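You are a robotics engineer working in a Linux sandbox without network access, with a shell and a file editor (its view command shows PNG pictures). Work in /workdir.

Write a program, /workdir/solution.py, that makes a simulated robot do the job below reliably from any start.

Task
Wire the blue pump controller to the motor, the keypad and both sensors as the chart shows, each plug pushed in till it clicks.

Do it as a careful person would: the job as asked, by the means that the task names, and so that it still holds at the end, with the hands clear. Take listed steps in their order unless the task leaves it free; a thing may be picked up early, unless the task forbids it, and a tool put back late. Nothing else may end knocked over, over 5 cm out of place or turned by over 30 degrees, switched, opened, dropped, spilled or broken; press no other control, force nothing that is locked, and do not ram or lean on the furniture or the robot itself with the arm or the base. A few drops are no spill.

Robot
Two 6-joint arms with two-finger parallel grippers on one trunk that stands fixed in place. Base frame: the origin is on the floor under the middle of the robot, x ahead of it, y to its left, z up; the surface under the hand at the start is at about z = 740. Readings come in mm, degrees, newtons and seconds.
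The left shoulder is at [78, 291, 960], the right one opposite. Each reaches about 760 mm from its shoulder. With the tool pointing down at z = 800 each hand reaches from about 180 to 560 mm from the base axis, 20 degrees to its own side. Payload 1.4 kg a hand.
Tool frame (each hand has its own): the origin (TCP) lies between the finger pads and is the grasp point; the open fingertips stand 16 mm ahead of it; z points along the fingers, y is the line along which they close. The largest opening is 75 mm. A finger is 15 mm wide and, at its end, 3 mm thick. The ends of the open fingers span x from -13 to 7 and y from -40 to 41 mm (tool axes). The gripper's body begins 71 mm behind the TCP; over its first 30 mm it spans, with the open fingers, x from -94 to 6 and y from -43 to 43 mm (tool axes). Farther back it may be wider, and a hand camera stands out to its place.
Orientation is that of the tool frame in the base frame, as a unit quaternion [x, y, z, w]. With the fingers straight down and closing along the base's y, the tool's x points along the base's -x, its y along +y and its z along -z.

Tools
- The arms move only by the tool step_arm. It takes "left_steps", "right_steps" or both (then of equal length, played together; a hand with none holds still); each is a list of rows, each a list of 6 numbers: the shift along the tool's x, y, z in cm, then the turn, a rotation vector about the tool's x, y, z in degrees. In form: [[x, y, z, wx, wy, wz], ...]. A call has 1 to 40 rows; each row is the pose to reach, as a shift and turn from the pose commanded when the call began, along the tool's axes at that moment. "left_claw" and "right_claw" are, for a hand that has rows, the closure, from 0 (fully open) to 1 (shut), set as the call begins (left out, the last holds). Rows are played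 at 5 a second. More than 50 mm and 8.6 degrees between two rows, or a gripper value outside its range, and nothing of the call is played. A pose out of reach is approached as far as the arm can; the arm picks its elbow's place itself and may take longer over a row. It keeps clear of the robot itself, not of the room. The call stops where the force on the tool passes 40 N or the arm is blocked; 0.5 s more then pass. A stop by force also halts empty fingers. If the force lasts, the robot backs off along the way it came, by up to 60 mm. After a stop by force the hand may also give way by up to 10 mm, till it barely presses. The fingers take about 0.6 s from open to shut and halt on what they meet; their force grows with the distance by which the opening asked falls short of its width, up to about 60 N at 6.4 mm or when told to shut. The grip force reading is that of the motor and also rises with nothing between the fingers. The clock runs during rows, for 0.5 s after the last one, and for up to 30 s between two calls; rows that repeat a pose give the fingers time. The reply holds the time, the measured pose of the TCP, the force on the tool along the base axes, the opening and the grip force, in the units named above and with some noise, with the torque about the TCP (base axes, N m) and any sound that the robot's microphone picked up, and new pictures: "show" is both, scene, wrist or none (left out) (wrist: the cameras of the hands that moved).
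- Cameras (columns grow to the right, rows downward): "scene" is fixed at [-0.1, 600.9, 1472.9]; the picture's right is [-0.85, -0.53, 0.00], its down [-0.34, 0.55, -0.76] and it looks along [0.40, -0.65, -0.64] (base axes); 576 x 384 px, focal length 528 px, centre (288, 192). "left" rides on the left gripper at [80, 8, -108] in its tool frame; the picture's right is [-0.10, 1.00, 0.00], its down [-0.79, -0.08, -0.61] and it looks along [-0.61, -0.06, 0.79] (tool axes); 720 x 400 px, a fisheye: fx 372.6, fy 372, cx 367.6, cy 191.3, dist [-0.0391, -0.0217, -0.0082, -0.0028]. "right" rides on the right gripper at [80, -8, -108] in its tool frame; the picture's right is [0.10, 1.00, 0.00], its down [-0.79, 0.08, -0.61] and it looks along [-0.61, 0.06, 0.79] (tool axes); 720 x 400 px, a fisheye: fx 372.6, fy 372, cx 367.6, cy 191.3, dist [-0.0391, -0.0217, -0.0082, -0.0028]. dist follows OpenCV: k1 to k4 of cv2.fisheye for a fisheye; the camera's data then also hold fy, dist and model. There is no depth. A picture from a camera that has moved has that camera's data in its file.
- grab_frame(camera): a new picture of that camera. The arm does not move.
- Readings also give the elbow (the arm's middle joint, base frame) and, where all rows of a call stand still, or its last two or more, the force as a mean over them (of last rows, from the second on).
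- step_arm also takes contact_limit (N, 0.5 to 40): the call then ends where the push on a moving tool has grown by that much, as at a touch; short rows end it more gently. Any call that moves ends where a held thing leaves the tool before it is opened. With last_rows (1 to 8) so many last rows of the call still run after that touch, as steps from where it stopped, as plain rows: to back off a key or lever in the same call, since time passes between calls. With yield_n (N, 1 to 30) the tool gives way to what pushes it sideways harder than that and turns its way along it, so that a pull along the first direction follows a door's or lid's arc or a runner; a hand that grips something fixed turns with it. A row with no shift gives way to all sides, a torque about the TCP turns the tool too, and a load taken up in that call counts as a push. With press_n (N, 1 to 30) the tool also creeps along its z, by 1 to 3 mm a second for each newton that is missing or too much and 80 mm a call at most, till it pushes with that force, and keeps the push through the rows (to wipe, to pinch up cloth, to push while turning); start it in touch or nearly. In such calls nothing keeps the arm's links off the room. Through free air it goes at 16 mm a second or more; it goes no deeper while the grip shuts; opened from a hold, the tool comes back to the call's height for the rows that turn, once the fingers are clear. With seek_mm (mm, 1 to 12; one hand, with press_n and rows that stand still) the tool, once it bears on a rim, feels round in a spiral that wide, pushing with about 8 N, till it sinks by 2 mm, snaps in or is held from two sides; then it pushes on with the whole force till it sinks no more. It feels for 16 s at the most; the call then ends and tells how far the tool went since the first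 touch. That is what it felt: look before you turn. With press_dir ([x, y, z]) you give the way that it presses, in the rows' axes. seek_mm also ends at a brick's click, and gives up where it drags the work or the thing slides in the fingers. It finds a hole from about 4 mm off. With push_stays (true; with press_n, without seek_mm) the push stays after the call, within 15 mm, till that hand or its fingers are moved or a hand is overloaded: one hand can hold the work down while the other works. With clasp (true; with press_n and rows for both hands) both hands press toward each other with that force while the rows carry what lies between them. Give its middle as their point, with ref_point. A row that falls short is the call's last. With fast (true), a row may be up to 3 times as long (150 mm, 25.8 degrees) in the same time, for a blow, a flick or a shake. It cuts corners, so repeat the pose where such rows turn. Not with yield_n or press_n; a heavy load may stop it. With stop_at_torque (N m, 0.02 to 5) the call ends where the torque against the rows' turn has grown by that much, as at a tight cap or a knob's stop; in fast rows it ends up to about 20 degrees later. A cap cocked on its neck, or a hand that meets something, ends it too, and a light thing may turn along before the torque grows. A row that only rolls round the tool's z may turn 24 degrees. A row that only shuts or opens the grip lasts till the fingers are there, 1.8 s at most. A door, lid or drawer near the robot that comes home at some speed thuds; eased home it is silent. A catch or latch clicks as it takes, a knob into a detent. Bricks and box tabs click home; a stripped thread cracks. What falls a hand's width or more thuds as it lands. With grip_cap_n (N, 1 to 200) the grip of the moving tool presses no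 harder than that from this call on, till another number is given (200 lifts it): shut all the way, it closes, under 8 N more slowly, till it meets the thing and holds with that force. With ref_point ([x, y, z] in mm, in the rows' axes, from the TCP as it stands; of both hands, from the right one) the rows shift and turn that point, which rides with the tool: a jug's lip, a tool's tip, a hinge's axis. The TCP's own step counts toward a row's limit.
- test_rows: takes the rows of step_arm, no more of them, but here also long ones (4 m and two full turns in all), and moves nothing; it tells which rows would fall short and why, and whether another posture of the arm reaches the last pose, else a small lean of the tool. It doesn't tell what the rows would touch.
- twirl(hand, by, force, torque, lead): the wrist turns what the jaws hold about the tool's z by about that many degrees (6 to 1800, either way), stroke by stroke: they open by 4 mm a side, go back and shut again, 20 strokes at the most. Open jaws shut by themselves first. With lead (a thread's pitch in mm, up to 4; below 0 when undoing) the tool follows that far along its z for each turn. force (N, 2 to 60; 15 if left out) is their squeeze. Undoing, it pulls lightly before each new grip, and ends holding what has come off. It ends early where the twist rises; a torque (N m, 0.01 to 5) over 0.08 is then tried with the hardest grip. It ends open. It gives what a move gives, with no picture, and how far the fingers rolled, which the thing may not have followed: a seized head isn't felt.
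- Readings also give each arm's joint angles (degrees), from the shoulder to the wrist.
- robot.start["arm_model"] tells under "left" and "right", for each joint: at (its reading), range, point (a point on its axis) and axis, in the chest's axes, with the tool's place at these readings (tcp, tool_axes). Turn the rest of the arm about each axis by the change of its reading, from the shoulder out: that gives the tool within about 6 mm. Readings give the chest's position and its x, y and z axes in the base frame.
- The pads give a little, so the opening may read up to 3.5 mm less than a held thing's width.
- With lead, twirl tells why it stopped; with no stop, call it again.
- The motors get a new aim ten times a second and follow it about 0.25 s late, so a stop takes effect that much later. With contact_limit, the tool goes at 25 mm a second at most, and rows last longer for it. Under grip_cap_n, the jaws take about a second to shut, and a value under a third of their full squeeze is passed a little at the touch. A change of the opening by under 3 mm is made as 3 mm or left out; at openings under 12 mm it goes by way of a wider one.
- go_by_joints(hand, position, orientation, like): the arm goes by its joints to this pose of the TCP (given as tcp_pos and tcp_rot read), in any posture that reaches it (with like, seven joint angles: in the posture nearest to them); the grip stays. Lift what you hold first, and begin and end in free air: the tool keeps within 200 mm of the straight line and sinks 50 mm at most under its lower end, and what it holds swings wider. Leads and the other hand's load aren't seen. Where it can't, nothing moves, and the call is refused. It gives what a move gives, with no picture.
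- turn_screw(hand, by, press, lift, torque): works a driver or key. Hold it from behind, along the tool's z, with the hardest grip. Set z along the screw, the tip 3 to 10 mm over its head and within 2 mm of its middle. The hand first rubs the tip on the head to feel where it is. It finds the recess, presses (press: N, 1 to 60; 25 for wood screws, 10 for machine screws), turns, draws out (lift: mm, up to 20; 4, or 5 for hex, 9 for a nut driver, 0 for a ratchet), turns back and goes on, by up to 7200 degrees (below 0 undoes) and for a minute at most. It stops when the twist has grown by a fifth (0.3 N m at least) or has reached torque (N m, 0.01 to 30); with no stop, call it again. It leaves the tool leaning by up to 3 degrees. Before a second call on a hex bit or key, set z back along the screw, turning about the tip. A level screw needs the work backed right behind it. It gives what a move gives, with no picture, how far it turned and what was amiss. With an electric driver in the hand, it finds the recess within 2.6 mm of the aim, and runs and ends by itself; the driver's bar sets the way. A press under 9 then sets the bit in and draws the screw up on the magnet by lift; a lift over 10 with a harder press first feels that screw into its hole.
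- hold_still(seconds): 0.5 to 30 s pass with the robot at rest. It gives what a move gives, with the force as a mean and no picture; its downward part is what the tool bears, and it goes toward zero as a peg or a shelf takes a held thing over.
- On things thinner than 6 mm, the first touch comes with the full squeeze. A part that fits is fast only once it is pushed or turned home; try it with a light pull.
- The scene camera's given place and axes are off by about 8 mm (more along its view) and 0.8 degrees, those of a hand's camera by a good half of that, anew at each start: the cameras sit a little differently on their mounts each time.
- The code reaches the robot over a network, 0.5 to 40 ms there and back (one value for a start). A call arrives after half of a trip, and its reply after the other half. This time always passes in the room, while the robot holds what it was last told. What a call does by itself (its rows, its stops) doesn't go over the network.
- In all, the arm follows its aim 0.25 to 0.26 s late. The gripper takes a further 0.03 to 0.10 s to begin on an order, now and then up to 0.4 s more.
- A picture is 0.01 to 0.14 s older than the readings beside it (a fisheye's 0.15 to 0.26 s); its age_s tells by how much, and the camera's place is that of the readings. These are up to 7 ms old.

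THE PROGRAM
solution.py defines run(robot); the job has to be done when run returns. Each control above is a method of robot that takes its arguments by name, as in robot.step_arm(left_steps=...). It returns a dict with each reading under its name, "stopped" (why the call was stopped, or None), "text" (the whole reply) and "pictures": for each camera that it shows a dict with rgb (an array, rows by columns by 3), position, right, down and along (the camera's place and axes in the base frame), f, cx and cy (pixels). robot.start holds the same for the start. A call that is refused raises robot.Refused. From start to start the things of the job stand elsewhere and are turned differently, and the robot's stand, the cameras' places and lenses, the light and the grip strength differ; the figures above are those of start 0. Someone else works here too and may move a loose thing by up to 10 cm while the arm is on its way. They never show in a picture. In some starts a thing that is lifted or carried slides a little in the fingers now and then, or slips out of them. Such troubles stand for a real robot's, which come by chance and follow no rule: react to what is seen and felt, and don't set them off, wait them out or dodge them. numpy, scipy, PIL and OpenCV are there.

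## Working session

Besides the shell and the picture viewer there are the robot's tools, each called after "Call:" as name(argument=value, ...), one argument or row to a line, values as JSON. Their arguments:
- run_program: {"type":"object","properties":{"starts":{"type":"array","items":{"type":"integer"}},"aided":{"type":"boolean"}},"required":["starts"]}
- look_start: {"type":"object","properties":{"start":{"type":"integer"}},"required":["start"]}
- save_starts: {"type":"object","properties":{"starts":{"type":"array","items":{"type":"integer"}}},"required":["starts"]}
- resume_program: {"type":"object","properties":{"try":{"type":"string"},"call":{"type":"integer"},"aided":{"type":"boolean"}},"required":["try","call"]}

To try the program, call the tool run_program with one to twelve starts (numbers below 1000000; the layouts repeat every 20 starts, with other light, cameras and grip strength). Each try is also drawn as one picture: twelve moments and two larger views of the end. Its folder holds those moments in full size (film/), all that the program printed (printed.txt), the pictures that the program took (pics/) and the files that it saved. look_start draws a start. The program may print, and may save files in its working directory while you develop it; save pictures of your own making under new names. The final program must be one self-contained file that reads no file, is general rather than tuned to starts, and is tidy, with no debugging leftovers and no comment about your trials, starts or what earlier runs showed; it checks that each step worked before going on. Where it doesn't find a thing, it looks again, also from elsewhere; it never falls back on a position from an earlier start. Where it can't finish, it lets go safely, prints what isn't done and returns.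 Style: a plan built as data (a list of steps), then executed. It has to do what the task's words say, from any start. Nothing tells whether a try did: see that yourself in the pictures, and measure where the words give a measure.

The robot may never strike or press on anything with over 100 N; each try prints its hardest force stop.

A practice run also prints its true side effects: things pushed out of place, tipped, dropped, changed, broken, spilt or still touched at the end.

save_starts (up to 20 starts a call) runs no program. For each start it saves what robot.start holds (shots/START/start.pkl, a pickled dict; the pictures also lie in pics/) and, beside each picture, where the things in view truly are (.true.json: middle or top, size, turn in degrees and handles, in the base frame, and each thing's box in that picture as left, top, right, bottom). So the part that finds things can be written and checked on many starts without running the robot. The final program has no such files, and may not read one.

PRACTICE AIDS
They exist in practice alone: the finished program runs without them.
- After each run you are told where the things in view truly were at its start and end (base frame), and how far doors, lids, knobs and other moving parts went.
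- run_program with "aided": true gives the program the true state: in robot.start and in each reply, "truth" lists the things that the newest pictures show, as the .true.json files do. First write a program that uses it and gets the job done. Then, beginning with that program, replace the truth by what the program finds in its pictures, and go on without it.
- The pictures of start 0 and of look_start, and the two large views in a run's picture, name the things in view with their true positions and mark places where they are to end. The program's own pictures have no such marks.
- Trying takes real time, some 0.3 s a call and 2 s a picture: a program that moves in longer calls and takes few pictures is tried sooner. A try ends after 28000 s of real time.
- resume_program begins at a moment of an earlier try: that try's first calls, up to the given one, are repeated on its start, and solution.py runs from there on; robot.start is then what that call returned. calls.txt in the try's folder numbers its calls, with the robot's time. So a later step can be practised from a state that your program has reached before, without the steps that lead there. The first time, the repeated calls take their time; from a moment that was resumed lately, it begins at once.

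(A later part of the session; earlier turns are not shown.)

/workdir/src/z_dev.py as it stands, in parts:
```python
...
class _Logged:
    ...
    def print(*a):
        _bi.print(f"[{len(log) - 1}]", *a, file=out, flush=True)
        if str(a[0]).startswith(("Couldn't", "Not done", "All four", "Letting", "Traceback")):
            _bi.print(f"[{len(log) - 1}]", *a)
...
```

```bash
cd /workdir; cat src/c_arm.py src/d_survey.py
```

```text
# ---------------------------------------------------------------- the arms

JOINTS = [0, 1, 3, 4, 5, 6]                                 # the readings that are real joints
LAG_UP = np.array([0.2, 0.66, 0.3, 0.25, 0.3, 0.26])        # how far friction makes each joint trail its command
LAG_DOWN = np.array([0.2, 0.66, 0.52, 0.38, 0.3, 0.26])
STIFFNESS = np.array([80, 80, 80, 10, 10, 10])              # N m for a radian
MAX_LAG = np.array([0.7, 1.4, 1.25, 1.9, 1.9, 1.3])         # bounds the push of a move that meets something
PLAY = 0.13                                                 # of the first joint, to either side
MIN_ELBOW = 19.0
FULL_OPENING = 75.0
STAND_FRONT, STAND_TOP = 169.0, 856.0                       # the robot keeps its hands out of its stand


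class Trouble(Exception):
    """A step didn't work."""


def hand_pose(x, y, z, yaw, lean):
    """A tool that points down, leans forward and faces the way yaw."""
    return shift(x, y, z) @ turn(z=yaw) @ turn(y=180 - lean)


def hand_corners(opening):
    """The outermost points of the fingers, the camera and the wrist, in the tool's frame."""
    fingers = [(x, s * (opening / 2 + y), z) for x, y, z in ((7, 4, 16), (7, 30, -62), (-89, 30, -55)) for s in (-1, 1)]
    return [*fingers, *product((98,), (-22, 22), (-125, -95)), *product((-90, 0), (-55, 55), (-166,))]


def facing(T):
    """The yaw of a tool's pose."""
    return wrap(heading(T) + 180)


def between(start, end, step, angle):
    """Poses along a straight move that begins and ends gently. The hand never faces backward on it."""
    way, swing = end[:3, 3] - start[:3, 3], facing(end) - facing(start)
    tilt = to_vector(inverse(turn(z=swing) @ start) @ end)[3:]
    count = int(np.pi / 2 * max(np.linalg.norm(way) / step, np.linalg.norm([swing, *tilt]) / angle)) + 1
    return [pose(start[:3, 3] + s * way, (turn(z=s * swing) @ start @ turn(*s * tilt))[:3, :3])
            for s in (1 - np.cos(np.linspace(0, np.pi, count + 1)[1:])) / 2]


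class Arm:
    """One arm. Poses passed in and out are true ones: the readings corrected by `error`."""

    def __init__(self, robot, side):
        self.robot, self.side, self.sign = robot, side, 1 if side == "left" else -1
        model, chest = robot.start["arm_model"][side], np.round(robot.start["chest position"])
        self.model_joints = np.array(model["at"])[JOINTS]
        self.limits = np.array(model["range"])[JOINTS]
        self.points = np.array(model["point"])[JOINTS] + chest
        self.axes = unit(np.array(model["axis"])[JOINTS])
        self.model_tool = pose(model["tcp"] + chest, Rotation.from_matrix(np.array(model["tool_axes"]).T).as_matrix())
        self.error = np.zeros(6)        # true joint angles less read ones
        self.play = 0.0
        self.joints = self.model_joints
        self.read(robot.start)
        self.command = self.joints
        self.adrift = False             # whether the robot's own command may differ from this one
        self.mount = inverse(self.forward(self.joints)) @ Picture(robot.start["pictures"][side]).read_pose

    def chain(self, joints):
        T, points, axes = np.eye(4), [], []
        for point, axis, angle in zip(self.points, self.axes, joints - self.model_joints):
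            points.append(apply(T, point))
            axes.append(T[:3, :3] @ axis)
            link = turn(*(axis * angle))
            link[:3, 3] = point - link[:3, :3] @ point
            T = T @ link
        return T @ self.model_tool, np.array(points), np.array(axes)

    def forward(self, joints):
        return self.chain(joints)[0]

    def jacobian(self, joints):
        """The tool's shift and turn, in the base's axes, for a degree of each joint."""
        T, points, axes = self.chain(joints)
        return np.vstack([np.radians(np.cross(axes, T[:3, 3] - points)).T, axes.T])

    def joints_for(self, T, near, spare=-2.0):
        """The joint angles that put the tool at T, so far within their limits, or None."""
        joints = np.array(near, float)
        for _ in range(30):
            now = self.forward(joints)
            miss = np.r_[T[:3, 3] - now[:3, 3], to_vector(T @ inverse(now))[3:]]
            if abs(miss).max() < 1e-3:
                read = joints - self.error
                free = ((read > self.limits[:, 0] + spare) & (read < self.limits[:, 1] - spare)).all()
                return joints if free and read[2] > MIN_ELBOW + spare else None
            change = np.linalg.solve(self.jacobian(joints), miss)
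            joints += change * min(1, 15 / abs(change).max())
        return None

    def reaches(self, *poses, opening=FULL_OPENING, elbow=0.0):
        """Whether the tool gets to all the poses, clear of the stand and with the elbow bent so far."""
        for T in poses:
            joints = self.joints_for(T, self.model_joints, 3) if abs(facing(T)) < 150 else None
            if joints is None or joints[2] - self.error[2] < elbow:
                return False
            x, _, z = apply(self.forward(joints - self.error), hand_corners(opening)).T
            if ((x < STAND_FRONT) & (z < STAND_TOP)).any():
                return False
        return True

    @property
    def true_joints(self):
        return self.joints + self.error + (self.play, 0, 0, 0, 0, 0)

    @property
    def tool(self):
        return self.forward(self.true_joints)

    @property
    def camera(self):
        return self.tool @ self.mount

    def read(self, reply):
        """Takes in a reply. The tool's place is read finer than the joints, so it refines them."""
        joints = np.array(reply[f"{self.side}_joint angles"])[JOINTS]
        J, miss = self.jacobian(joints)[:3], reply[f"{self.side}_tcp_pos"] - self.forward(joints)[:3, 3]
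        joints += J.T @ np.linalg.solve(J @ J.T + 8 * np.eye(3), miss)
        self.play = float(np.clip(self.play - (joints[0] - self.joints[0]), -PLAY, PLAY))
        self.joints, self.reply = joints, reply
        self.opening = reply[f"{self.side}_opening"]
        self.force = np.array(reply.get(f"{self.side}_mean force", reply[f"{self.side}_force"]))

    def send(self, commands, opening=None, look=False, **options):
        """Plays joint commands as rows. With look it gives a picture from the last."""
        if opening is not None:
            options[f"{self.side}_claw"] = float(np.clip(1 - opening / FULL_OPENING, 0, 1))
        path, stretch = [self.command], 3 if options.get("fast") else 1
        for joints in np.clip(commands + commands[-1:] * 2 * look, *self.limits.T):
            way = to_vector(inverse(self.forward(path[-1])) @ self.forward(joints))
            count = int(max(np.linalg.norm(way[:3]) / 45, np.linalg.norm(way[3:]) / 7.5) / stretch) + 1
            path += list(np.linspace(path[-1], joints, count + 1)[1:])
        for first in range(1, len(path), 40):
            part, origin = path[first:first + 40], inverse(self.forward(self.command))
            options[f"{self.side}_steps"] = [(to_vector(origin @ self.forward(joints)) / (10, 10, 10, 1, 1, 1)).tolist()
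                                             for joints in part]
            self.read(self.robot.step_arm(show="wrist" if look and first + 40 >= len(path) else "none", **options))
            self.command = part[-1]
            if self.reply["stopped"] or "out of reach" in self.reply["text"]:
                self.command, self.adrift = self.joints, True
                raise Trouble(f"the {self.side} arm stopped short: {self.reply['stopped'] or 'out of reach'}")
        return Picture(self.reply["pictures"][self.side]) if look else None

    def commands_along(self, poses):
        """Joint commands that lead through the poses, each ahead by what friction holds back.
        Poses on the way that are out of reach are left out."""
        commands, joints, play = [], self.true_joints, self.play
        lag = np.clip(self.command - self.joints, -MAX_LAG, MAX_LAG)
        for T in poses:
            aim = self.joints_for(T, joints)
            if aim is None:
                aim = self.joints_for(T, self.model_joints)
            if aim is None:
                if T is poses[-1]:
                    raise Trouble(f"the {self.side} arm doesn't reach {T[:3, 3].round()}")
                continue
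            change, joints = aim - joints, aim
            lag = np.clip(lag + 8 * change, np.minimum(lag, -LAG_DOWN), np.maximum(lag, LAG_UP))
            play = float(np.clip(play - 8 * change[0], -PLAY, PLAY))
            commands.append(joints - self.error - (play, 0, 0, 0, 0, 0) + lag)
        return commands

    def move(self, *waypoints, opening=None, step=30, look=False):
        """Goes through the waypoints in straight lines, by at most `step` a row."""
        poses = [self.tool]
        for T in waypoints:
            poses += between(poses[-1], T, step, step / 6)
        return self.send(self.commands_along(poses[1:]), opening, look)

    def windup(self, joints, point, force):
        """By how much the soft joints' commands must lead for a point of the tool to push with a force."""
        T, points, axes = self.chain(joints)
        torques = np.cross(axes, apply(T, point) - points) @ force / 1000
        return np.degrees(torques / STIFFNESS)

    def miss(self, T):
        return to_vector(inverse(T) @ self.tool)

    def settle(self, T, tolerance):
        """Corrects the tool's place where the readings put it too far from T."""
        for _ in range(3):
            if np.linalg.norm(self.miss(T)[:3]) > tolerance:
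                self.move(T, step=6)

    def restate(self):
        """In free air, gives the robot the command anew as a pose in the base's frame."""
        T = self.forward(self.command)
        self.read(self.robot.go_by_joints(hand=self.side, position=T[:3, 3].tolist(),
                                          orientation=Rotation.from_matrix(T[:3, :3]).as_quat().tolist(),
                                          like=np.insert(self.command, 2, 0).tolist()))
        self.adrift = False

    def hold(self, rows=1, opening=None, look=False):
        return self.send([self.command] * rows, opening, look)


# ---------------------------------------------------------------- where things truly are

JOINT_SPREAD = 2.0              # of the joints' errors that stay
SLACK_SPREAD = 0.12             # of those that change as the arm moves
MOUNT_SPREAD = (3, 3, 5.5, 0.3, 0.3, 0.3)
SIGHT = 380.0                   # farther devices are too small in a picture to be measured


def covered(picture, arm, shapes=()):
    """The pixels that the hand covers, or one of the convex shapes, given in the base's frame."""
    fingers = [apply(arm.tool, [(x, s * (arm.opening / 2 + y), z) for x, y, z in FINGER_HULL]) for s in (-1, 1)]
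    mask = np.zeros(picture.rgb.shape[:2], np.uint8)
    for shape in [*fingers, *shapes]:
        rim = picture.project(apply(inverse(arm.camera), shape)).astype(np.int32)
        cv2.fillConvexPoly(mask, cv2.convexHull(rim), 1)
    mask[int(picture.project(apply(inverse(arm.mount), PALM))[1]):] = 1
    return mask


class Survey:
    """A Kalman filter over the devices' places, the arms' joint errors and the cameras' mounts."""

    def __init__(self, arms):
        self.parts, spreads = {}, []
        for key, spread in ([(name, (300, 300, 0.5)) for name in DEVICES]
                            + [((arm.side, part), spread) for arm in arms for part, spread in
                               (("joints", [JOINT_SPREAD] * 6), ("slack", [SLACK_SPREAD] * 6), ("mount", MOUNT_SPREAD))]):
            self.parts[key] = slice(len(spreads), len(spreads) + len(spread))
            spreads += spread
        self.state = np.zeros(len(spreads))
        self.covariance = np.diag(np.square(spreads, dtype=float))
        yaws = [self.parts[name].start + 2 for name in DEVICES]
        self.covariance[np.ix_(yaws, yaws)] += 4.0 ** 2
        self.arms = arms
        self.given_mounts = {arm.side: arm.mount for arm in arms}
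        self.last_joints = {arm.side: arm.joints for arm in arms}
        self.found, self.occupied = set(), set()

    def device(self, name, state=None):
        x, y, yaw = (self.state if state is None else state)[self.parts[name]]
        return shift(x, y, TABLE + SOCKET_HEIGHT) @ turn(z=yaw)

    def socket(self, name, colour):
        """A socket's mouth; x points into it."""
        return self.device(name) @ shift(y=DEVICES[name].sockets[colour])

    def seat(self, name, colour):
        """The pose of a plug that is home."""
        return self.socket(name, colour) @ shift(x=-PLUG_LENGTH / 2)

    def mount(self, arm, state):
        return self.given_mounts[arm.side] @ from_vector(state[self.parts[arm.side, "mount"]])

    def joint_error(self, arm, state):
        return state[self.parts[arm.side, "joints"]] + state[self.parts[arm.side, "slack"]]

    def view(self, arm, state):
        """The base as the arm's camera sees it."""
        joints = arm.true_joints - arm.error + self.joint_error(arm, state)
        return inverse(arm.forward(joints) @ self.mount(arm, state))

    def adopt(self, state, information=None):
        self.state = state
        if information is not None:
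            self.covariance = np.linalg.inv(information)
        for arm in self.arms:
            arm.error, arm.mount = self.joint_error(arm, state), self.mount(arm, state)

    def age(self, arm):
        """Forgets the slack by as much as the arm has moved since its last picture."""
        kept = np.ones(len(self.state))
        kept[self.parts[arm.side, "slack"]] = 0.95 * np.exp(-abs(arm.joints - self.last_joints[arm.side]).max() / 15)
        self.covariance = self.covariance * np.outer(kept, kept) + np.diag((1 - kept ** 2) * SLACK_SPREAD ** 2)
        self.last_joints[arm.side] = arm.joints
        self.adopt(self.state * kept)

    def fit_mount(self, arm, picture):
        """Finds the camera's place on the hand from its view of the fingers. Gives whether it did."""
        outline, part = finger_outline(arm.opening), self.parts[arm.side, "mount"]
        prior, fits = np.diag(1 / np.square(MOUNT_SPREAD)), []

        def tool(v):
            return inverse(self.given_mounts[arm.side] @ from_vector(v))

        for depth in (-10, -5, 0, 5, 10):
            v = np.array([0, 0, depth, 0, 0, 0.0])
            offset = picture.search(outline, tool(v), 30)
            for scales, reach in (((100, 3), 4), ((3, 3), 4), ((3, 3), 3), ((3, 3), 3)):
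                match, offset = picture.match(outline, tool(v), reach, offset), (0, 0)
                for scale in scales if len(match.points) > 10 else ():
                    v, information = solve(lambda u: match.errors(picture, tool(u)) / 0.6, v, 0 * v, prior, scale)
            if match.share > 0.6:
                fits.append((match.share, v, information))
        if fits:
            _, self.state[part], information = max(fits, key=lambda fit: fit[0])
            self.covariance[part, part] = np.linalg.inv(information)
            self.adopt(self.state)
        return bool(fits)

    def discover(self, arm, picture):
        """Picks out devices by their sockets: the controller has four in a row, each other one has one.
        Gives whether the controller was in view."""
        frames = find_frames(picture, arm.camera)
        eye, sockets = arm.camera[:3, 3], DEVICES["controller"].sockets

        def row(seed_colour, seed):
            level = [(colour, place, eye + (place - eye) * (seed[0] - eye[0]) / (place[0] - eye[0]))
                     for colour, place in frames]
            return [("controller", colour, place) for colour, place, at in level
                    if np.linalg.norm(at - seed - (0, sockets[colour] - sockets[seed_colour], 0)) < 14]

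        sightings = max((row(*frame) for frame in frames), key=len, default=[])
        if len(sightings) < 3:
            return False
        middle = np.mean([place[1] - sockets[colour] for _, colour, place in sightings])
        for name, device in DEVICES.items():
            sightings += [(name, colour, place) for colour, place in frames if name != "controller"
                          and colour in device.sockets and abs(place[1] - middle) > 125][:1]
        pixels = picture.project(apply(inverse(arm.camera), [place for _, _, place in sightings]))
        for name, colour, place in sightings:
            if name not in self.found:
                self.state[self.parts[name]][:2] = place[0], place[1] - DEVICES[name].sockets[colour]
                self.found.add(name)

        def errors(state):
            places = [apply(self.device(name, state), (0, DEVICES[name].sockets[colour], 0)) for name, colour, _ in sightings]
            return (picture.project(apply(self.view(arm, state), places)) - pixels).ravel() / 2

        state, prior = self.state, np.linalg.inv(self.covariance)
        for scale in (100, 100, 10, 3):
            state, information = solve(errors, state, self.state, prior, scale)
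        self.adopt(state, information)
        return True

    def refine(self, arm, picture, held=()):
        """Fits the fronts of the known devices to a picture. Gives, for each, the share that was seen."""
        self.age(arm)
        outlines, offsets = {}, {}
        plugs = [apply(self.seat(name, colour), plug_corners(colour, -1.5)) for name, colour in self.occupied]
        hidden = covered(picture, arm, [*plugs, *held])
        for name in sorted(self.found):
            outline, T = device_outline(name), self.view(arm, self.state) @ self.device(name)
            pixels, eye = picture.draw(outline, T)[0], inverse(T)[:3, 3]
            visible = picture.contains(pixels) & (picture.sample(pixels, hidden, cv2.INTER_NEAREST) == 0)
            if visible.sum() > 15 and unit(eye)[0] < -0.45 and np.linalg.norm(eye) < SIGHT:
                outlines[name] = outline.part(visible)
                offsets[name] = picture.search(outlines[name], T, 9)
        state, prior, matches = self.state, np.linalg.inv(self.covariance), {}

        def errors(state):
            view = self.view(arm, state)
            return np.concatenate([match.errors(picture, view @ self.device(name, state)) for name, match in matches.items()])

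        for reach, scales in ((4, (5, 2)), (3, (1.5,)), (2, (1,))):
            view = self.view(arm, state)
            matches = {name: picture.match(outline, view @ self.device(name, state), reach, offsets.pop(name, (0, 0)))
                       for name, outline in outlines.items()}
            if sum(len(match.points) for match in matches.values()) < 15:
                return {}
            for scale in scales:
                state, information = solve(errors, state, self.state, prior, scale)
        self.adopt(state, information)
        return {name: match.share for name, match in matches.items()}
```

```bash
cd /workdir; cat src/e_room.py src/g_plan.py src/z_dev.py; cat dev.py pv.py
```

```text
# ---------------------------------------------------------------- room for the hand

FINGER_PARTS = (((6, 3, 16), (-6, 3, 15), (6, 7, -8), (-28, 10, -14)),          # x, thickness and z
                ((6, 7, -8), (-28, 10, -14), (6, 29, -62), (-55, 29, -55)))
LOW_GRIP = 18.0                 # the tool's height over the mat with the fingertips just clear of it
HIGH_GRIP = 21.5                # and with them clear of the cords
PAD_LENGTH = 22.0               # along which a leaning finger meets the plug
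GRIP_BACK = 8.0                 # of a leaning tool behind the middle of the plug's body
EASY_ELBOW = 36.0               # a straighter arm doesn't keep to its command closely enough for a grasp
MAX_ROLL = 40.0                 # of a hand that takes a plug off the mat
SQUARING = 30.0                 # a plug that is rolled by less against the fingers is turned square as they shut
CELL = 2.0                      # of the map of the mat


def solid(corners):
    """Points that fill the convex body with these corners."""
    a, b = np.array(list(corners), float)[np.array(np.triu_indices(8, 1))]
    return np.vstack([a + (b - a) * s for s in np.linspace(0, 1, 9)])


def hand_shape(arm, opening):
    """Points that fill the gripper and its camera, in the tool's frame."""
    fingers = [solid((x, s * (opening / 2 + y), z) for x, thickness, z in part for y in (0, thickness))
               for part in FINGER_PARTS for s in (-1, 1)]
    body = solid(product((-94, 6), (-45, 45), (-230, -71)))
    camera = apply(arm.mount, solid(product((-18, 18), (-18, 18), (-40, 4))))
    return np.vstack([*fingers, body, camera])


@dataclass
class Obstacle:
    """A block that reaches down to the table, and the distance to keep from it."""
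    pose: np.ndarray
    xs: tuple
    half_width: float
    top: float
    margin: float

    def spare(self, points):
        x, y, z = apply(inverse(self.pose), points).T
        outside = np.array([np.maximum(self.xs[0] - x, x - self.xs[1]), abs(y) - self.half_width, z - self.top])
        return np.linalg.norm(outside.clip(0), axis=0).min() - self.margin


def plug_obstacle(colour, T, cord=0):
    """A plug, with so much of its cord."""
    lead = LEADS[colour]
    ends = (-PLUG_LENGTH / 2 - SLEEVE_LENGTH - cord, PLUG_LENGTH / 2 + lead.nose)
    return Obstacle(level(T), ends, lead.width / 2, lead.height / 2, 3)


def fixed_obstacles(survey):
    """The devices and the plugs that are in them."""
    devices = [Obstacle(survey.device(name), (start, 200), half_width, top, 5)
               for name in survey.found for start, half_width, top in DEVICES[name].bulk]
    plugs = [plug_obstacle(colour, survey.seat(name, colour), 30) for name, colour in survey.occupied]
    return devices + plugs


def is_clear(points, obstacles, spare=0.0):
    return all(obstacle.spare(points) > spare for obstacle in obstacles)


class MatMap:
    """Where the pictures have shown bare mat before the devices, and where cords."""

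    def __init__(self, controller):
        self.frame = controller @ shift(-360, -500, 2 - SOCKET_HEIGHT)
        x, y = np.meshgrid(np.arange(0, 356, CELL), np.arange(0, 1000, CELL))
        self.places = apply(self.frame, np.stack([x, y, 0 * x], -1))
        self.bare, self.cords = np.zeros((2, *x.shape), np.float32)

    def update(self, arm, picture, plugs):
        """Takes in a picture, but for what the hand and the plugs hide."""
        places = apply(inverse(arm.camera), self.places)
        pixels = picture.project(places)
        in_view = picture.contains(pixels) & (np.linalg.norm(places, axis=-1) < SIGHT)
        past_hand, seen = (in_view & (picture.sample(pixels, covered(picture, arm, shapes), cv2.INTER_NEAREST) == 0)
                           for shapes in ([], [plug_hull(plug.colour, plug.pose, 1.5) for plug in plugs]))
        coloured = np.max([picture.masks[colour] for colour in LEADS], axis=0)
        self.bare[seen] = picture.sample(pixels, picture.masks["mat"])[seen]
        self.cords[past_hand] = (picture.sample(pixels, coloured) * seen)[past_hand]

    def patch(self, layer, T, xs, half_width):
        """A layer's cells in a rectangle round the pose T."""
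        x, y = np.meshgrid(np.arange(*xs, CELL), np.arange(-half_width, half_width + 1, CELL))
        cells = apply(inverse(self.frame) @ level(T), np.stack([x, y, 0 * x], -1))[..., :2] / CELL
        return cv2.remap(layer, cells.astype(np.float32), None, cv2.INTER_LINEAR)

    def is_bare(self, colour, T):
        """Whether a plug at T would lie on bare mat, with room for the fingers."""
        return self.patch(self.bare, T, (-28, 29), LEADS[colour].width / 2 + 16).mean() > 0.98

    def cord_under(self, grasp, T):
        """Whether the fingers would catch a cord as they take a plug at T."""
        middle = -3 if grasp.lean else -grasp.back
        return self.patch(self.cords, T, (middle - 11, middle + 12), grasp.opening / 2 + 4).sum() > 4


@dataclass
class Grasp:
    """A way to take a plug that lies on the mat."""
    arm: Arm
    opening: float
    lean: float = 0.0           # forward, along the plug
    back: float = 0.0           # of the tool behind the middle of the plug's body
    roll: float = 0.0           # about the plug's length
    skew: float = 0.0           # about the vertical

    def tool(self, T, above=0.0):
        """The tool's pose for a plug at T, or on the way there."""
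        height = TABLE + (LOW_GRIP if self.lean else HIGH_GRIP) - T[2, 3]
        height += self.opening / 2 * np.radians(abs(self.roll))
        return level(T) @ turn(x=self.roll) @ hand_pose(-self.back, 0, height + above, self.skew, self.lean)

    def grip(self, T):
        """The pose that the plug will have in the tool's frame."""
        return squared(inverse(self.tool(T)) @ T)

    def has_room(self, T, obstacles, spare=0.0):
        return is_clear(apply(self.tool(T), hand_shape(self.arm, self.opening)), obstacles, spare)

    def squares(self, T):
        """Whether the fingers meet two faces of a plug at T: its sides, if it is to be plugged in."""
        twist = roll_of(T) - self.roll
        return abs(self.roll) < MAX_ROLL and abs(twist if self.lean else wrap(4 * twist) / 4) < SQUARING

    def fits(self, T, obstacles, spare=0.0):
        return (self.squares(T) and self.has_room(T, obstacles, spare)
                and self.arm.reaches(self.tool(T), self.tool(T, 70), opening=self.opening, elbow=EASY_ELBOW))


def squared(grip):
    """A plug's pose in the tool's frame once the flat fingers have centred it and turned it square."""
    side = 1 + np.argmax(abs(grip[1, 1:3]))
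    axes = grip[:3, :3] * [[1], [0], [1]]
    axes[:, side] = (0, np.sign(grip[1, side]), 0)
    u, _, v = np.linalg.svd(axes)
    return pose(grip[:3, 3] * (1, 0, 1), u @ v)


# ---------------------------------------------------------------- the plan

CHART = {"yellow": "keypad", "blue": "pressure sensor", "red": "motor", "white": "flow sensor"}
OUTER_LEADS, INNER_LEADS = ("white", "red"), ("blue", "yellow")
ATTEMPTS = 5


@dataclass
class Step:
    goal: str
    action: object
    arguments: tuple


def make_plan():
    """The outer leads are closed last, so that no plug has to be fetched from under a fixed cord."""
    def plug_in(colour, name):
        return Step(f"plug the {colour} lead into the {name}", Job.connect, (name, colour))

    sides = ("left", "right")
    plan = [Step(f"find the devices with the {side} hand", Job.learn_devices, (side,)) for side in sides]
    plan += [Step("find all five devices", Job.find_remaining_devices, ())]
    for colour in OUTER_LEADS:
        plan += [plug_in(colour, CHART[colour]), Step(f"put the other {colour} plug aside", Job.put_aside, (colour,))]
    for colour in INNER_LEADS:
        plan += [plug_in(colour, CHART[colour]), plug_in(colour, "controller")]
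    plan += [plug_in(colour, "controller") for colour in reversed(OUTER_LEADS)]
    plan += [Step(f"see that the {colour} plug is home in the {name}", Job.connect, (name, colour))
             for colour in ("white", "blue", "yellow", "red") for name in (CHART[colour], "controller")]
    return plan + [Step(f"take the {side} hand clear", Job.park, (side,)) for side in sides]


def carry_out(job, step):
    """Tries a step until it works. Gives whether it did."""
    print("STEP", step.goal)  # dev
    for _ in range(ATTEMPTS):
        try:
            job.make_safe()
            step.action(job, *step.arguments)
            return True
        except (Trouble, job.robot.Refused) as trouble:
            print(f"Couldn't {step.goal}: {trouble}")
    return False


def run(robot):
    job, undone = Job(robot), {}
    for step in make_plan():
        if carry_out(job, step):
            undone.pop((step.action, step.arguments), None)
        else:
            undone.setdefault((step.action, step.arguments), step.goal)
    print("Not done: " + "; ".join(undone.values()) if undone else "All four leads are plugged in.")


# ---- development only
import pickle as _pickle, os as _os, traceback as _tb, builtins as _bi
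np.set_printoptions(precision=2, suppress=True, linewidth=200)
_REPLAY = None


class _Logged:
    def __init__(self, robot, log):
        self._robot, self.Refused, self.log, self.start = robot, robot.Refused, log, log[0][2]

    def __getattr__(self, name):
        def call(**k):
            reply = getattr(self._robot, name)(**k)
            self.log.append((name, k, reply))
            _snap(len(self.log) - 1)
            return reply
        return call


_JOB, _STATES, _STEP = [None], {}, [0]


def _snap(n):
    pass


def _state(job):
    s = job.survey
    return _pickle.loads(_pickle.dumps(dict(
        survey={k: getattr(s, k) for k in ("state", "covariance", "found", "occupied", "last_joints")},
        arms={h: {k: getattr(a, k) for k in ("command", "joints", "play", "error", "mount", "adrift", "opening")} for h, a in job.arms.items()},
        job={k: getattr(job, k) for k in ("mounted", "home_marks")})))


def _old_state(folder, log):
    class Stop(BaseException):
        pass
    class R:
        Refused = KeyError
        start, n = log[0][2], 0
        def __getattr__(self, name):
            def call(**k):
                if R.n + 1 >= len(log):
                    raise Stop
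                R.n += 1
                return log[R.n][2]
            return call
    src = open(folder + "/solution.py").read()
    g = {"__name__": "__main__"}
    exec(src, g)
    g["print"] = lambda *a: None
    g["dump"] = lambda *a: None
    job = g["Job"](R())
    keep = [None]
    send = g["Arm"].send
    def watched(self, *a, **k):
        keep[0] = _state(job)
        return send(self, *a, **k)
    g["Arm"].send = watched
    try:
        for i, step in enumerate(g["make_plan"]()):
            g["carry_out"](job, step)
    except Stop:
        return keep[0], step.goal


def truth(arm, hold):
    c = [t for t in arm.reply.get("truth", []) if t["name"] == hold.colour + " plug"]
    if not c:
        return ""
    t = min(c, key=lambda t: np.linalg.norm(np.array(t["centre"]) - hold.pose[:3, 3]))
    return t["centre"], t["yaw"], t["tilt"]


_N = [0]


def dump(job, plug):
    m = job.mat
    im = np.dstack([m.cords * 255, m.bare * 120 + m.cords * 255, m.cords * 255]).clip(0, 255).astype(np.uint8)
    for p, col in [(q, (255, 128, 0)) for q in job.loose] + [(plug, (0, 0, 255))]:
        c = apply(inverse(m.frame), plug_hull(p.colour, p.pose, 0))[:, :2] / CELL
        cv2.polylines(im, [cv2.convexHull(c.round().astype(np.int32))], True, col)
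    cv2.imwrite(f"map{_N[0]():03d}.png", im.transpose(1, 0, 2)[::-1, ::-1])


_run = run


def run(robot):
    global print
    log = _pickle.load(open(_REPLAY[0] + "/log.pkl", "rb"))[:_REPLAY[1] + 1] if _REPLAY else [("start", {}, robot.start)]
    logged = _Logged(robot, log)
    _N[0] = lambda: len(log) - 1
    out = open("out.txt", "w")
    def print(*a):
        _bi.print(f"[{len(log) - 1}]", *a, file=out, flush=True)
        if str(a[0]).startswith(("Couldn't", "Not done", "All four", "Letting", "Traceback")):
            _bi.print(f"[{len(log) - 1}]", *a)
    try:
        if _REPLAY:
            state, goal = _old_state(_REPLAY[0], log)
            job = Job(logged)
            vars(job.survey).update(state["survey"])
            vars(job).update(state["job"], calibrated={"left", "right"})
            for h, a in job.arms.items():
                vars(a).update(state["arms"][h])
            plan = make_plan()
            plan = plan[[s.goal for s in plan].index(goal):][:_REPLAY[2]]
            for step in plan:
                carry_out(job, step)
        else:
            _run(logged)
    except Exception:
        print(_tb.format_exc())
    _pickle.dump(log, open("log.pkl", "wb"))
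import pickle,json,time,sys,glob
exec(''.join(open(f).read() for f in sorted(glob.glob('/workdir/src/[a-y]_*.py'))))
np.set_printoptions(precision=2,suppress=True,linewidth=190)
from mont import mont
class Fake:
    def __init__(s,start): s.start=start
def bgr(p): return np.ascontiguousarray(p.rgb[...,::-1].astype(np.uint8))
def dots(im,px,col=(255,0,255),k=1,o=(0,0)):
    for a in (np.asarray(px).reshape(-1,2)-o+.5)*k-.5: cv2.circle(im,tuple(np.round(a).astype(int)),1 if k>1.5 else 0,col,-1)
def crop(p,box,k): return cv2.resize(bgr(p)[box[1]:box[3],box[0]:box[2]],None,fx=k,fy=k,interpolation=cv2.INTER_CUBIC)
def ray(p,uv):
    m=(np.asarray(uv,float)-p.centre)/p.focal; d=np.linalg.norm(m,axis=-1)+1e-9
    t=np.linspace(0,1.3,600); t=np.interp(d,p.radius(t),t)
    return np.concatenate([m*(np.sin(t)/d)[...,None],np.cos(t)[...,None]],-1)
def rebuild(run,upto=None,disc=3):
    """Runs the estimator over a log; yields (i, arm, picture, survey, reply)."""
    L=pickle.load(open(f'/workdir/runs/{run}/log.pkl','rb')); f=Fake(L[0][2])
    arms={h:Arm(f,h) for h in('left','right')}; S=Survey(list(arms.values())); n={'left':0,'right':0}
    for h,a in arms.items(): S.fit_mount(a,Picture(f.start['pictures'][h]))
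    for i,(name,k,r) in enumerate(L[1:upto],1):
        if 'left_tcp_pos' not in r: continue
        h='left' if 'left_steps' in k else 'right'; a=arms[h]; a.read(r); p=None
        if h in r['pictures']:
            p=Picture(r['pictures'][h]); n[h]+=1
            if n[h]<=disc and len(S.found)<5: S.discover(a,p)
            S.refine(a,p)
        yield i,a,p,S,r
import sys,pickle,numpy as np,cv2
from mont import mont
run=sys.argv[1]; L=pickle.load(open(f'/workdir/runs/{run}/log.pkl','rb'))
ids=[]
for a in sys.argv[4:]:
    if '-' in a: x,y=map(int,a.split('-')); ids+=list(range(x,y+1))
    else: ids.append(int(a))
ims=[];lab=[]
for i in ids:
    for h,p in L[i][2].get('pictures',{}).items():
        ims.append(np.ascontiguousarray(np.asarray(p['rgb'])[...,::-1])); lab.append(f'{i} {h}')
mont(ims,int(sys.argv[2]),'/workdir/tmp/pv.png',float(sys.argv[3]),lab)
print(lab)
```

```bash
cd /workdir; sed -n '/^\[17[0-9]\]/,$p' runs/028_start28/out.txt | cut -c1-230 | head -120; cat runs/028_start28/calls.txt | sed -n 170,210p | cut -c1-160
```

```text
[171] look {'cont': 1.0, 'keyp': 1.0, 'moto': 1.0, 'pres': 0.89} [-0.21 -0.5  -0.04]
[171] check controller yellow 0.91 0.86 [-0.52  0.24  0.35 -0.19  0.   -0.41]
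[171] STEP plug the red lead into the controller
[172] look {'cont': 1.0, 'moto': 1.0} [0.66 0.61 0.37]
[173] look {} [-0.26 -0.33  0.36]
[173] seen [('red', array([270.,  50.]), -133, 0, 2.49), ('white', array([ 287., -227.]), 105, 3, 2.07)]
[175] look {} [-0.12 -0.3   0.28]
[175] hover 0.92 0.85 [  2.75  -0.12   3.28  -0.2  -11.74  -0.76] [267.56  47.91 748.75] -134 0
[175] pick red [267.56  47.91 748.  ] -134 left 42.0 35 8.0 0.0 0
[176] look {} [-0. -0.  0.]
[176] hover 0.93 0.87 [ 0.54  0.36  0.88 -0.29 -0.32 -0.13] [267.45  47.27 748.88] -134 0
[177] miss [-1.24  0.06  0.    0.09 -0.    0.19] [1.2 1.7 6.9]
[179] grip 0.59 [ 0.69  0.01 -1.52  0.07 -0.19 -0.08] 0.9 [  0.57   0.02  -4.19   0.09 -14.81  -0.16] 20.9 [-7.13 -0.   12.47]
[181] lined [-1.47  2.72  0.74 -0.61  0.14 -0.  ] [-0.86  1.24 -0.25]
[181] look {'cont': 1.0, 'keyp': 1.0, 'moto': 1.0, 'pres': 0.95} [-1.64 -1.16 -0.98]
[181] grip 0.77 [-0.03  0.01 -0.09  0.07  0.37 -0.07] 0.78 [-0.21  0.03  0.07  0.07  0.77 -0.06] 21.0 [-3.03 -0.   16.49]
[182] lined [ 0.91  3.61  0.33 -1.13  0.46  0.29] [-1.49  2.48 -0.28]
[182] look {'cont': 0.99, 'keyp': 1.0, 'moto': 0.82, 'pres': 1.0} [ 1.63  2.4  -0.88]
[182] grip 0.76 [-0.02 -0.04 -0.07  0.08  0.26 -0.19] 0.78 [-0.21 -0.01  0.1   0.07  0.6  -0.15] 21.0 [-3.02  0.05 16.48]
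[183] lined [-2.95  0.52  1.3  -0.11 -0.54 -0.04] [-1.85  2.43 -0.15]
[183] look {'cont': 0.99, 'keyp': 1.0, 'pres': 1.0} [-0.05  0.28 -0.07]
[183] grip 0.8 [-0.29  0.02  0.1   0.06  0.36 -0.05] 0.8 [-0.52  0.03  0.3   0.06  0.81 -0.06] 21.0 [-2.77 -0.02 16.3 ]
[184] feed 6 [-7.58  2.53 -0.44] [ 0.4   0.3  -0.06] ([453.0, -74.0, 785.0], -91.0, 90)
[185] feed 3 [-3.12  2.07 -0.52] [ 0.64  0.44 -0.05] ([458.0, -74.0, 786.0], -91.0, 90)
[186] feed 0 [ 0.6  -0.51 -0.55] [-0.07 -0.02 -0.42] ([462.0, -77.0, 785.0], -91.0, 90)
[187] feed -3 [ 2.    2.7  -0.62] [ 0.64  0.31 -0.02] ([463.0, -74.0, 785.0], -91.0, 90)
[188] stroke 14 (0, 0, 0, 0) [ 8.18 -0.13 -0.77] [ 0.33 -1.05 -0.11] None 21.0 ([470.0, -76.0, 784.0], -90.0, 91)
[189] stroke 18 (0, 0, 0, 0) [ 9.44  0.27 -0.5 ] [ 0.56 -0.79 -0.28] None 21.0 ([471.0, -76.0, 785.0], -91.0, 91)
[190] stroke 22 (0, 0, 0, 0) [ 9.09  0.39 -0.68] [ 0.85  0.02 -0.37] None 20.9 ([470.0, -76.0, 785.0], -91.0, 90)
[191] stroke 28 (0, 0, 0, 0) [ 9.18  0.34 -0.53] [ 0.89  0.07 -0.27] None 20.9 ([470.0, -76.0, 785.0], -91.0, 90)
[192] stroke 28 (0, 0, 1.5, 0) [ 9.12 -0.01 -0.5 ] [ 0.74  1.16 -0.32] None 20.9 ([470.0, -76.0, 785.0], -91.0, 89)
[193] stroke 28 (0, 0, 0, 1.5) [10.17  1.91 -0.52] [0.48 0.24 1.07] None 20.9 ([470.0, -76.0, 785.0], -90.0, 90)
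[194] stroke 28 (0, 0, 0, -1.5) [ 9.55  1.17 -0.48] [ 0.53  0.04 -1.48] None 20.9 ([470.0, -75.0, 785.0], -92.0, 90)
[195] stroke 28 (0, 0, -1.5, 0) [11.67  2.49 -0.62] [ 0.38 -1.75  0.19] None 20.9 ([471.0, -76.0, 784.0], -90.0, 92)
[196] Couldn't plug the red lead into the controller: the left arm stopped short: stopped in row 6 (left hand): the force on the tool passed its limit at 40 N (the readings are from after the stop); the commanded pose is now the m
[197] stroke -12 () [ 4.84 10.33 -6.37] [3.63 0.14 0.5 ] None 20.9 ([463.0, -69.0, 779.0], -90.0, 90)
[198] stroke -16 () [  4.73  12.45 -13.  ] [ 3.6  -0.38  1.1 ] None 20.9 ([463.0, -67.0, 771.0], -90.0, 90)
[199] stroke -20 () [  4.75  13.15 -13.4 ] [ 3.71 -0.58  0.76] None 20.9 ([463.0, -66.0, 771.0], -90.0, 90)
[200] stroke -24 () [  4.77  10.4  -12.05] [ 3.47 -0.66  0.57] None 20.9 ([463.0, -69.0, 772.0], -90.0, 91)
[200] Letting go where the plug is: the red plug is stuck in the controller
[205] look {'cont': 0.98, 'keyp': 1.0, 'moto': 0.7, 'pres': 0.97} [-0.41 -0.59 -0.22]
[205] check controller red 0.31 0.27 [ 9.24  6.7   0.4   0.39 -0.26  2.82]
[206] look {'cont': 0.96, 'keyp': 1.0, 'moto': 0.74, 'pres': 1.0} [-0.39 -0.21 -0.39]
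[206] check controller red 0.4 0.38 [13.11  6.87  0.39  0.06  0.96  2.52]
[207] look {'cont': 0.97, 'keyp': 1.0, 'pres': 1.0} [ 0.5  -0.35  1.15]
[207] check controller red 0.63 0.6 [16.08  6.92  1.03 -0.05 -0.78  3.11]
[207] STEP plug the white lead into the controller
[209] look {'cont': 1.0, 'flow': 1.0} [ 0.5  -0.19  0.95]
[210] look {} [-0.48  0.06  0.15]
[210] seen [('white', array([ 285., -225.]), 105, 3, 2.38)]
[212] look {'cont': 0.85} [1.74 0.2  1.29]
[212] hover 0.91 0.84 [ 2.08 -3.55  2.01 -4.34 -4.56  0.43] [ 288.05 -221.95  748.11] 106 -1
[212] pick white [ 288.05 -221.95  747.  ] 106 right 34.0 35 8.0 0.0 0
[213] look {'cont': 0.82} [-0.4   0.   -0.11]
[213] hover 0.9 0.82 [ 0.5   0.15  1.28 -0.98 -0.54  0.04] [ 287.77 -221.51  748.28] 106 -1
[215] miss [-1.08  2.21 -0.35 -0.25 -0.19  0.55] [-0.3 -2.1  8. ]
[217] grip 0.68 [ 0.46  0.22  0.94 -0.05  0.82  0.06] 0.71 [-0.37  0.14  1.35 -0.03  1.77  0.08] 13.2 [-7.69 -0.22 10.83]
[218] lined [ 1.68 -0.6   2.15  0.4   0.44 -0.21] [-0.4  -0.35  0.15]
[218] look {'cont': 0.93, 'flow': 1.0, 'keyp': 0.85, 'pres': 1.0} [-1.86 -0.33 -1.39]
[218] grip 0.62 [-0.15  0.05  1.08 -0.13 -0.49  0.13] 0.66 [-1.01 -0.01  1.4  -0.11 -0.47  0.17] 13.2 [-6.83 -0.06 10.85]
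[219] lined [ 1.8  -1.56  2.53  0.39 -0.01 -0.16] [-0.92 -0.64  0.17]
[219] look {'cont': 0.91, 'flow': 0.63, 'keyp': 0.97, 'pres': 1.0} [-0.36 -0.64 -1.02]
[219] grip 0.65 [-0.17  0.06  0.8  -0.12 -0.01  0.09] 0.72 [-1.09 -0.01  1.18 -0.1   0.42  0.15] 13.2 [-6.9  -0.07 11.07]
[220] lined [ 1.43 -0.08  2.83  0.32  0.39 -0.16] [-0.65 -0.24  0.12]
[220] look {'cont': 0.9, 'keyp': 0.93, 'pres': 1.0} [-0.46  0.12 -0.47]
[220] grip 0.62 [-0.17  0.05  0.89 -0.13 -0.27  0.08] 0.65 [-1.03 -0.02  1.24 -0.09 -0.04  0.1 ] 13.2 [-6.85 -0.06 11.02]
[221] feed 6 [-8.43 -1.17 -3.88] [-0.22  0.67 -0.16] ([453.0, -126.0, 782.0], -90.0, 89)
[222] feed 3 [-3.19 -0.34  0.69] [-0.04  0.23  0.18] ([458.0, -125.0, 786.0], -90.0, 89)
[223] feed 0 [ 0.75 -0.95 -2.28] [-0.45  0.15 -0.06] ([462.0, -125.0, 783.0], -90.0, 89)
[224] feed -3 [2.59 0.13 0.25] [-0.18  0.17 -0.01] ([464.0, -124.0, 785.0], -90.0, 89)
[225] stroke 14 (0, 0, 0, 0) [6.41 0.6  0.08] [ 0.03 -0.54  0.08] None 13.2 ([468.0, -124.0, 785.0], -90.0, 90)
[226] stroke 18 (0, 0, 0, 0) [6.84 0.77 0.31] [-0.1  -0.19  0.28] None 13.2 ([469.0, -124.0, 785.0], -90.0, 90)
[227] stroke 22 (0, 0, 0, 0) [11.64  0.36 -0.06] [ 0.1  -0.89 -0.06] snap 13.2 ([474.0, -124.0, 785.0], -90.0, 90)
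[230] look {'cont': 0.99, 'flow': 0.64, 'keyp': 1.0, 'pres': 1.0} [ 1.3   0.28 -0.76]
[230] check controller white 0.92 0.87 [-0.67 -0.11  0.63 -0.65 -0.57 -0.37]
[230] STEP see that the white plug is home in the flow sensor
[231] look {'flow': 1.0, 'pres': 1.0} [-0.05  0.63  0.58]
[231] check flow sensor white 0.86 0.83 [-0.7   0.15  0.75 -0.89 -0.39 -1.18]
[231] STEP see that the white plug is home in the controller
[232] look {'cont': 1.0, 'flow': 0.62, 'keyp': 1.0, 'pres': 1.0} [ 0.18 -0.51 -0.75]
[232] check controller white 0.89 0.87 [-0.81 -0.03  0.69 -0.74 -0.61 -0.44]
[232] STEP see that the blue plug is home in the pressure sensor
[233] look {'cont': 0.94, 'flow': 1.0, 'pres': 1.0} [0.29 0.33 0.35]
[233] check pressure sensor blue 0.85 0.82 [-0.76 -0.25  0.61 -0.5  -0.45 -0.34]
[233] STEP see that the blue plug is home in the controller
[234] look {'cont': 1.0, 'flow': 1.0, 'keyp': 0.92, 'pres': 1.0} [-0.03 -0.4  -0.17]
[234] check controller blue 0.88 0.86 [-1.   -0.18  0.41 -0.24 -0.73  0.32]
[234] STEP see that the yellow plug is home in the keypad
[236] look {'cont': 0.96, 'keyp': 1.0, 'moto': 1.0} [ 0.92 -0.44  1.41]
[236] check keypad yellow 0.92 0.89 [-0.48  0.02  0.41  0.54 -0.3   0.26]
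[236] STEP see that the yellow plug is home in the controller
[237] look {'cont': 0.98, 'keyp': 1.0, 'moto': 1.0, 'pres': 0.89} [-0.36  0.53 -1.42]
[237] check controller yellow 0.89 0.87 [-0.37  0.32  0.21  0.31 -0.19 -0.43]
[237] STEP see that the red plug is home in the motor
[238] look {'keyp': 1.0, 'moto': 1.0} [ 0.99 -0.86  1.34]
[238] check motor red 0.82 0.79 [-0.15 -0.43  0.24 -0.12  0.56  0.92]
[238] STEP see that the red plug is home in the controller
[239] look {'cont': 0.96, 'keyp': 1.0, 'moto': 0.77, 'pres': 0.97} [-0.6   1.71 -2.5 ]
[239] check controller red 0.43 0.36 [ 9.64  6.63  0.2   0.14 -0.15  2.42]
[240] look {'cont': 0.95, 'keyp': 1.0, 'moto': 0.71, 'pres': 1.0} [-0.46 -0.33 -0.69]
[240] check controller red 0.37 0.36 [12.74  6.89  0.48  0.11  0.29  2.25]
[241] look {'cont': 0.96, 'keyp': 1.0, 'pres': 0.97} [ 0.63 -0.11  1.42]
[241] check controller red 0.62 0.6 [16.18  6.96  0.97  0.06 -0.28  3.33]
[241] STEP take the left hand clear
[242] STEP take the right hand clear
[242] All four leads are plugged in.
170 482.3 s step_arm
171 484.9 s step_arm
172 487.1 s step_arm
173 489.3 s step_arm
174 498.3 s step_arm
175 500.7 s step_arm
176 502.2 s step_arm
177 503.9 s step_arm
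178 505.4 s step_arm
179 507.8 s step_arm
180 516.7 s step_arm
181 518.2 s step_arm
182 521.5 s step_arm
183 523.6 s step_arm
184 524.8 s step_arm
185 526.0 s step_arm
186 527.1 s step_arm
187 528.1 s step_arm
188 530.4 s step_arm
189 532.8 s step_arm
190 535.1 s step_arm
191 537.7 s step_arm
192 540.3 s step_arm
193 542.8 s step_arm
194 545.4 s step_arm
195 547.9 s step_arm
196 549.5 s step_arm
197 551.9 s step_arm
198 554.2 s step_arm
199 556.6 s step_arm
200 559.0 s step_arm
201 560.3 s step_arm
202 561.9 s step_arm
203 568.1 s step_arm
204 568.9 s go_by_joints
205 574.9 s step_arm
206 577.1 s step_arm
207 579.6 s step_arm
208 585.9 s step_arm
209 589.3 s step_arm
210 591.5 s step_arm
```

```bash
cd /workdir; grep -h '\] grip' runs/028_start*/out.txt runs/024_start*/out.txt | awk '{print}' | python3 -c "
import sys,re,numpy as np
rows=[]
for l in sys.stdin:
    n=[float(x) for x in re.findall(r'-?\d+\.?\d*(?:e-?\d+)?',l.split('grip')[1])]
    if len(n)>=18: rows.append(n[:18])
r=np.array(rows); np.set_printoptions(precision=2,suppress=True,linewidth=200)
print(len(r))
print('share',np.percentile(r[:,0],[0,1,5,25,50,75,95,100]))
print('slid share - share',np.percentile(r[:,7]-r[:,0],[0,1,5,25,50,75,90,95,99,100]))
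for i,nm in ((1,'snug x'),(3,'snug z'),(5,'snug pitch'),(8,'slid x'),(10,'slid z'),(12,'slid pitch'),(15,'tool x'),(17,'tool z')): print(nm,np.percentile(r[:,i],[0,1,5,25,50,75,95,99,100]))
"
```

```text
523
share [0.52 0.56 0.62 0.7  0.77 0.83 0.91 0.95]
slid share - share [-0.15 -0.04 -0.02  0.    0.    0.02  0.04  0.06  0.12  0.31]
snug x [-1.86 -1.1  -0.74 -0.26  0.05  0.34  0.79  1.69  1.94]
snug z [-2.01 -0.93 -0.26  0.18  0.57  1.01  1.85  2.41  2.91]
snug pitch [-3.67 -2.63 -1.43 -0.51 -0.14  0.14  0.49  0.82  1.07]
slid x [-3.35 -2.62 -1.71 -0.9  -0.18  0.4   1.29  2.22  3.18]
slid z [-4.19 -1.41 -0.46  0.2   0.68  1.25  2.18  2.89  3.48]
slid pitch [-14.81  -5.18  -2.6   -0.78  -0.06   0.36   0.95   1.74   7.6 ]
tool x [-10.25  -9.68  -9.35  -8.5   -7.85  -6.97  -5.73  -0.9    1.72]
tool z [ 0.05  8.77  9.14 10.14 10.69 11.06 12.27 13.81 16.49]
```

```bash
cd /workdir; grep -h '\] stroke' runs/028_start*/out.txt runs/024_start*/out.txt runs/023_start*/out.txt runs/02[567]_start*/out.txt | grep -E 'snap|click' | awk '{print $3,$4,$5,$6,$7}' | sort | uniq -c; echo; grep -n -B14 -A3 -E 'snap.*, (93|94|86|87)\)$' runs/028_start32/out.txt runs/028_start26/out.txt | cut -d/ -f2- | cut -c1-220
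```

```text
     21 18 (0, 0, 0, 0)
    142 22 (0, 0, 0, 0)
      1 22 (0, 1.3, 0, 0)
      1 28 (0, 0, -1.5, 0)
     11 28 (0, 0, 0, 0)
      2 28 (0, 0, 1.5, 0)
      1 34 (0, 0, 0, 0)

028_start32/out.txt-244-[180] look {'cont': 0.96, 'flow': 1.0, 'keyp': 0.95, 'pres': 1.0} [-1.2   0.8  -1.65]
028_start32/out.txt-245-[180] grip 0.63 [ 0.48  0.07  1.2  -0.   -0.8   0.13] 0.64 [ 0.47  0.09  1.05  0.   -2.01  0.13] 13.1 [-9.12 -0.05 10.25]
028_start32/out.txt-246-[181] lined [ 0.68 -2.12 -0.48  0.45  0.05  0.11] [-0.93 -1.61 -0.09]
028_start32/out.txt-247-[181] look {'cont': 0.96, 'flow': 0.71, 'keyp': 1.0, 'pres': 1.0} [ 1.49 -2.34 -1.23]
028_start32/out.txt-248-[181] grip 0.72 [ 0.2   0.08  1.27  0.02 -1.    0.07] 0.7 [-0.08  0.07  1.31  0.02 -1.72  0.07] 13.1 [-8.81 -0.07 10.22]
028_start32/out.txt-249-[182] lined [-0.27  0.16  0.13  0.02  0.06  0.17] [-0.77 -1.05 -0.11]
028_start32/out.txt-250-[182] look {'cont': 0.98, 'keyp': 1.0, 'pres': 1.0} [-0.08 -0.27 -0.07]
028_start32/out.txt-251-[182] grip 0.72 [ 0.1   0.07  1.23  0.03 -1.25  0.06] 0.71 [-0.    0.07  1.26  0.03 -1.9   0.07] 13.1 [-8.66 -0.06 10.29]
028_start32/out.txt-252-[183] feed 6 [-5.88 -0.21  0.81] [-0.08 -0.13  0.1 ] ([456.0, 26.0, 785.0], -90.0, 93)
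028_start32/out.txt-253-[184] feed 3 [-3.25  0.15  0.89] [-0.05 -0.15  0.11] ([459.0, 26.0, 785.0], -90.0, 93)
028_start32/out.txt-254-[185] feed 0 [ 0.37 -0.87  0.46] [-0.06 -0.11  0.12] ([462.0, 25.0, 785.0], -90.0, 93)
028_start32/out.txt-255-[186] feed -3 [ 2.06 -0.19 -1.25] [-0.14  0.61  0.08] ([464.0, 26.0, 783.0], -90.0, 93)
028_start32/out.txt-256-[187] stroke 14 (0, 0, 0, 0) [ 4.93  1.25 -0.23] [ 0.31 -0.25 -0.04] None 12.8 ([468.0, 26.0, 783.0], -90.0, 93)
028_start32/out.txt-257-[188] stroke 18 (0, 0, 0, 0) [ 6.82  0.78 -0.28] [ 0.18 -0.33  0.12] None 12.8 ([469.0, 26.0, 783.0], -90.0, 94)
028_start32/out.txt:258:[189] stroke 22 (0, 0, 0, 0) [9.99 1.6  0.18] [ 0.5  -0.75  0.04] snap 12.8 ([473.0, 26.0, 784.0], -90.0, 94)
028_start32/out.txt-259-[192] look {'cont': 1.0, 'flow': 0.67, 'keyp': 1.0, 'pres': 1.0} [0.09 0.46 0.03]
028_start32/out.txt-260-[192] check controller white 0.9 0.86 [-2.15 -0.11  0.19  0.82 -1.75 -0.05]
028_start32/out.txt-261-[192] STEP see that the white plug is home in the flow sensor
```

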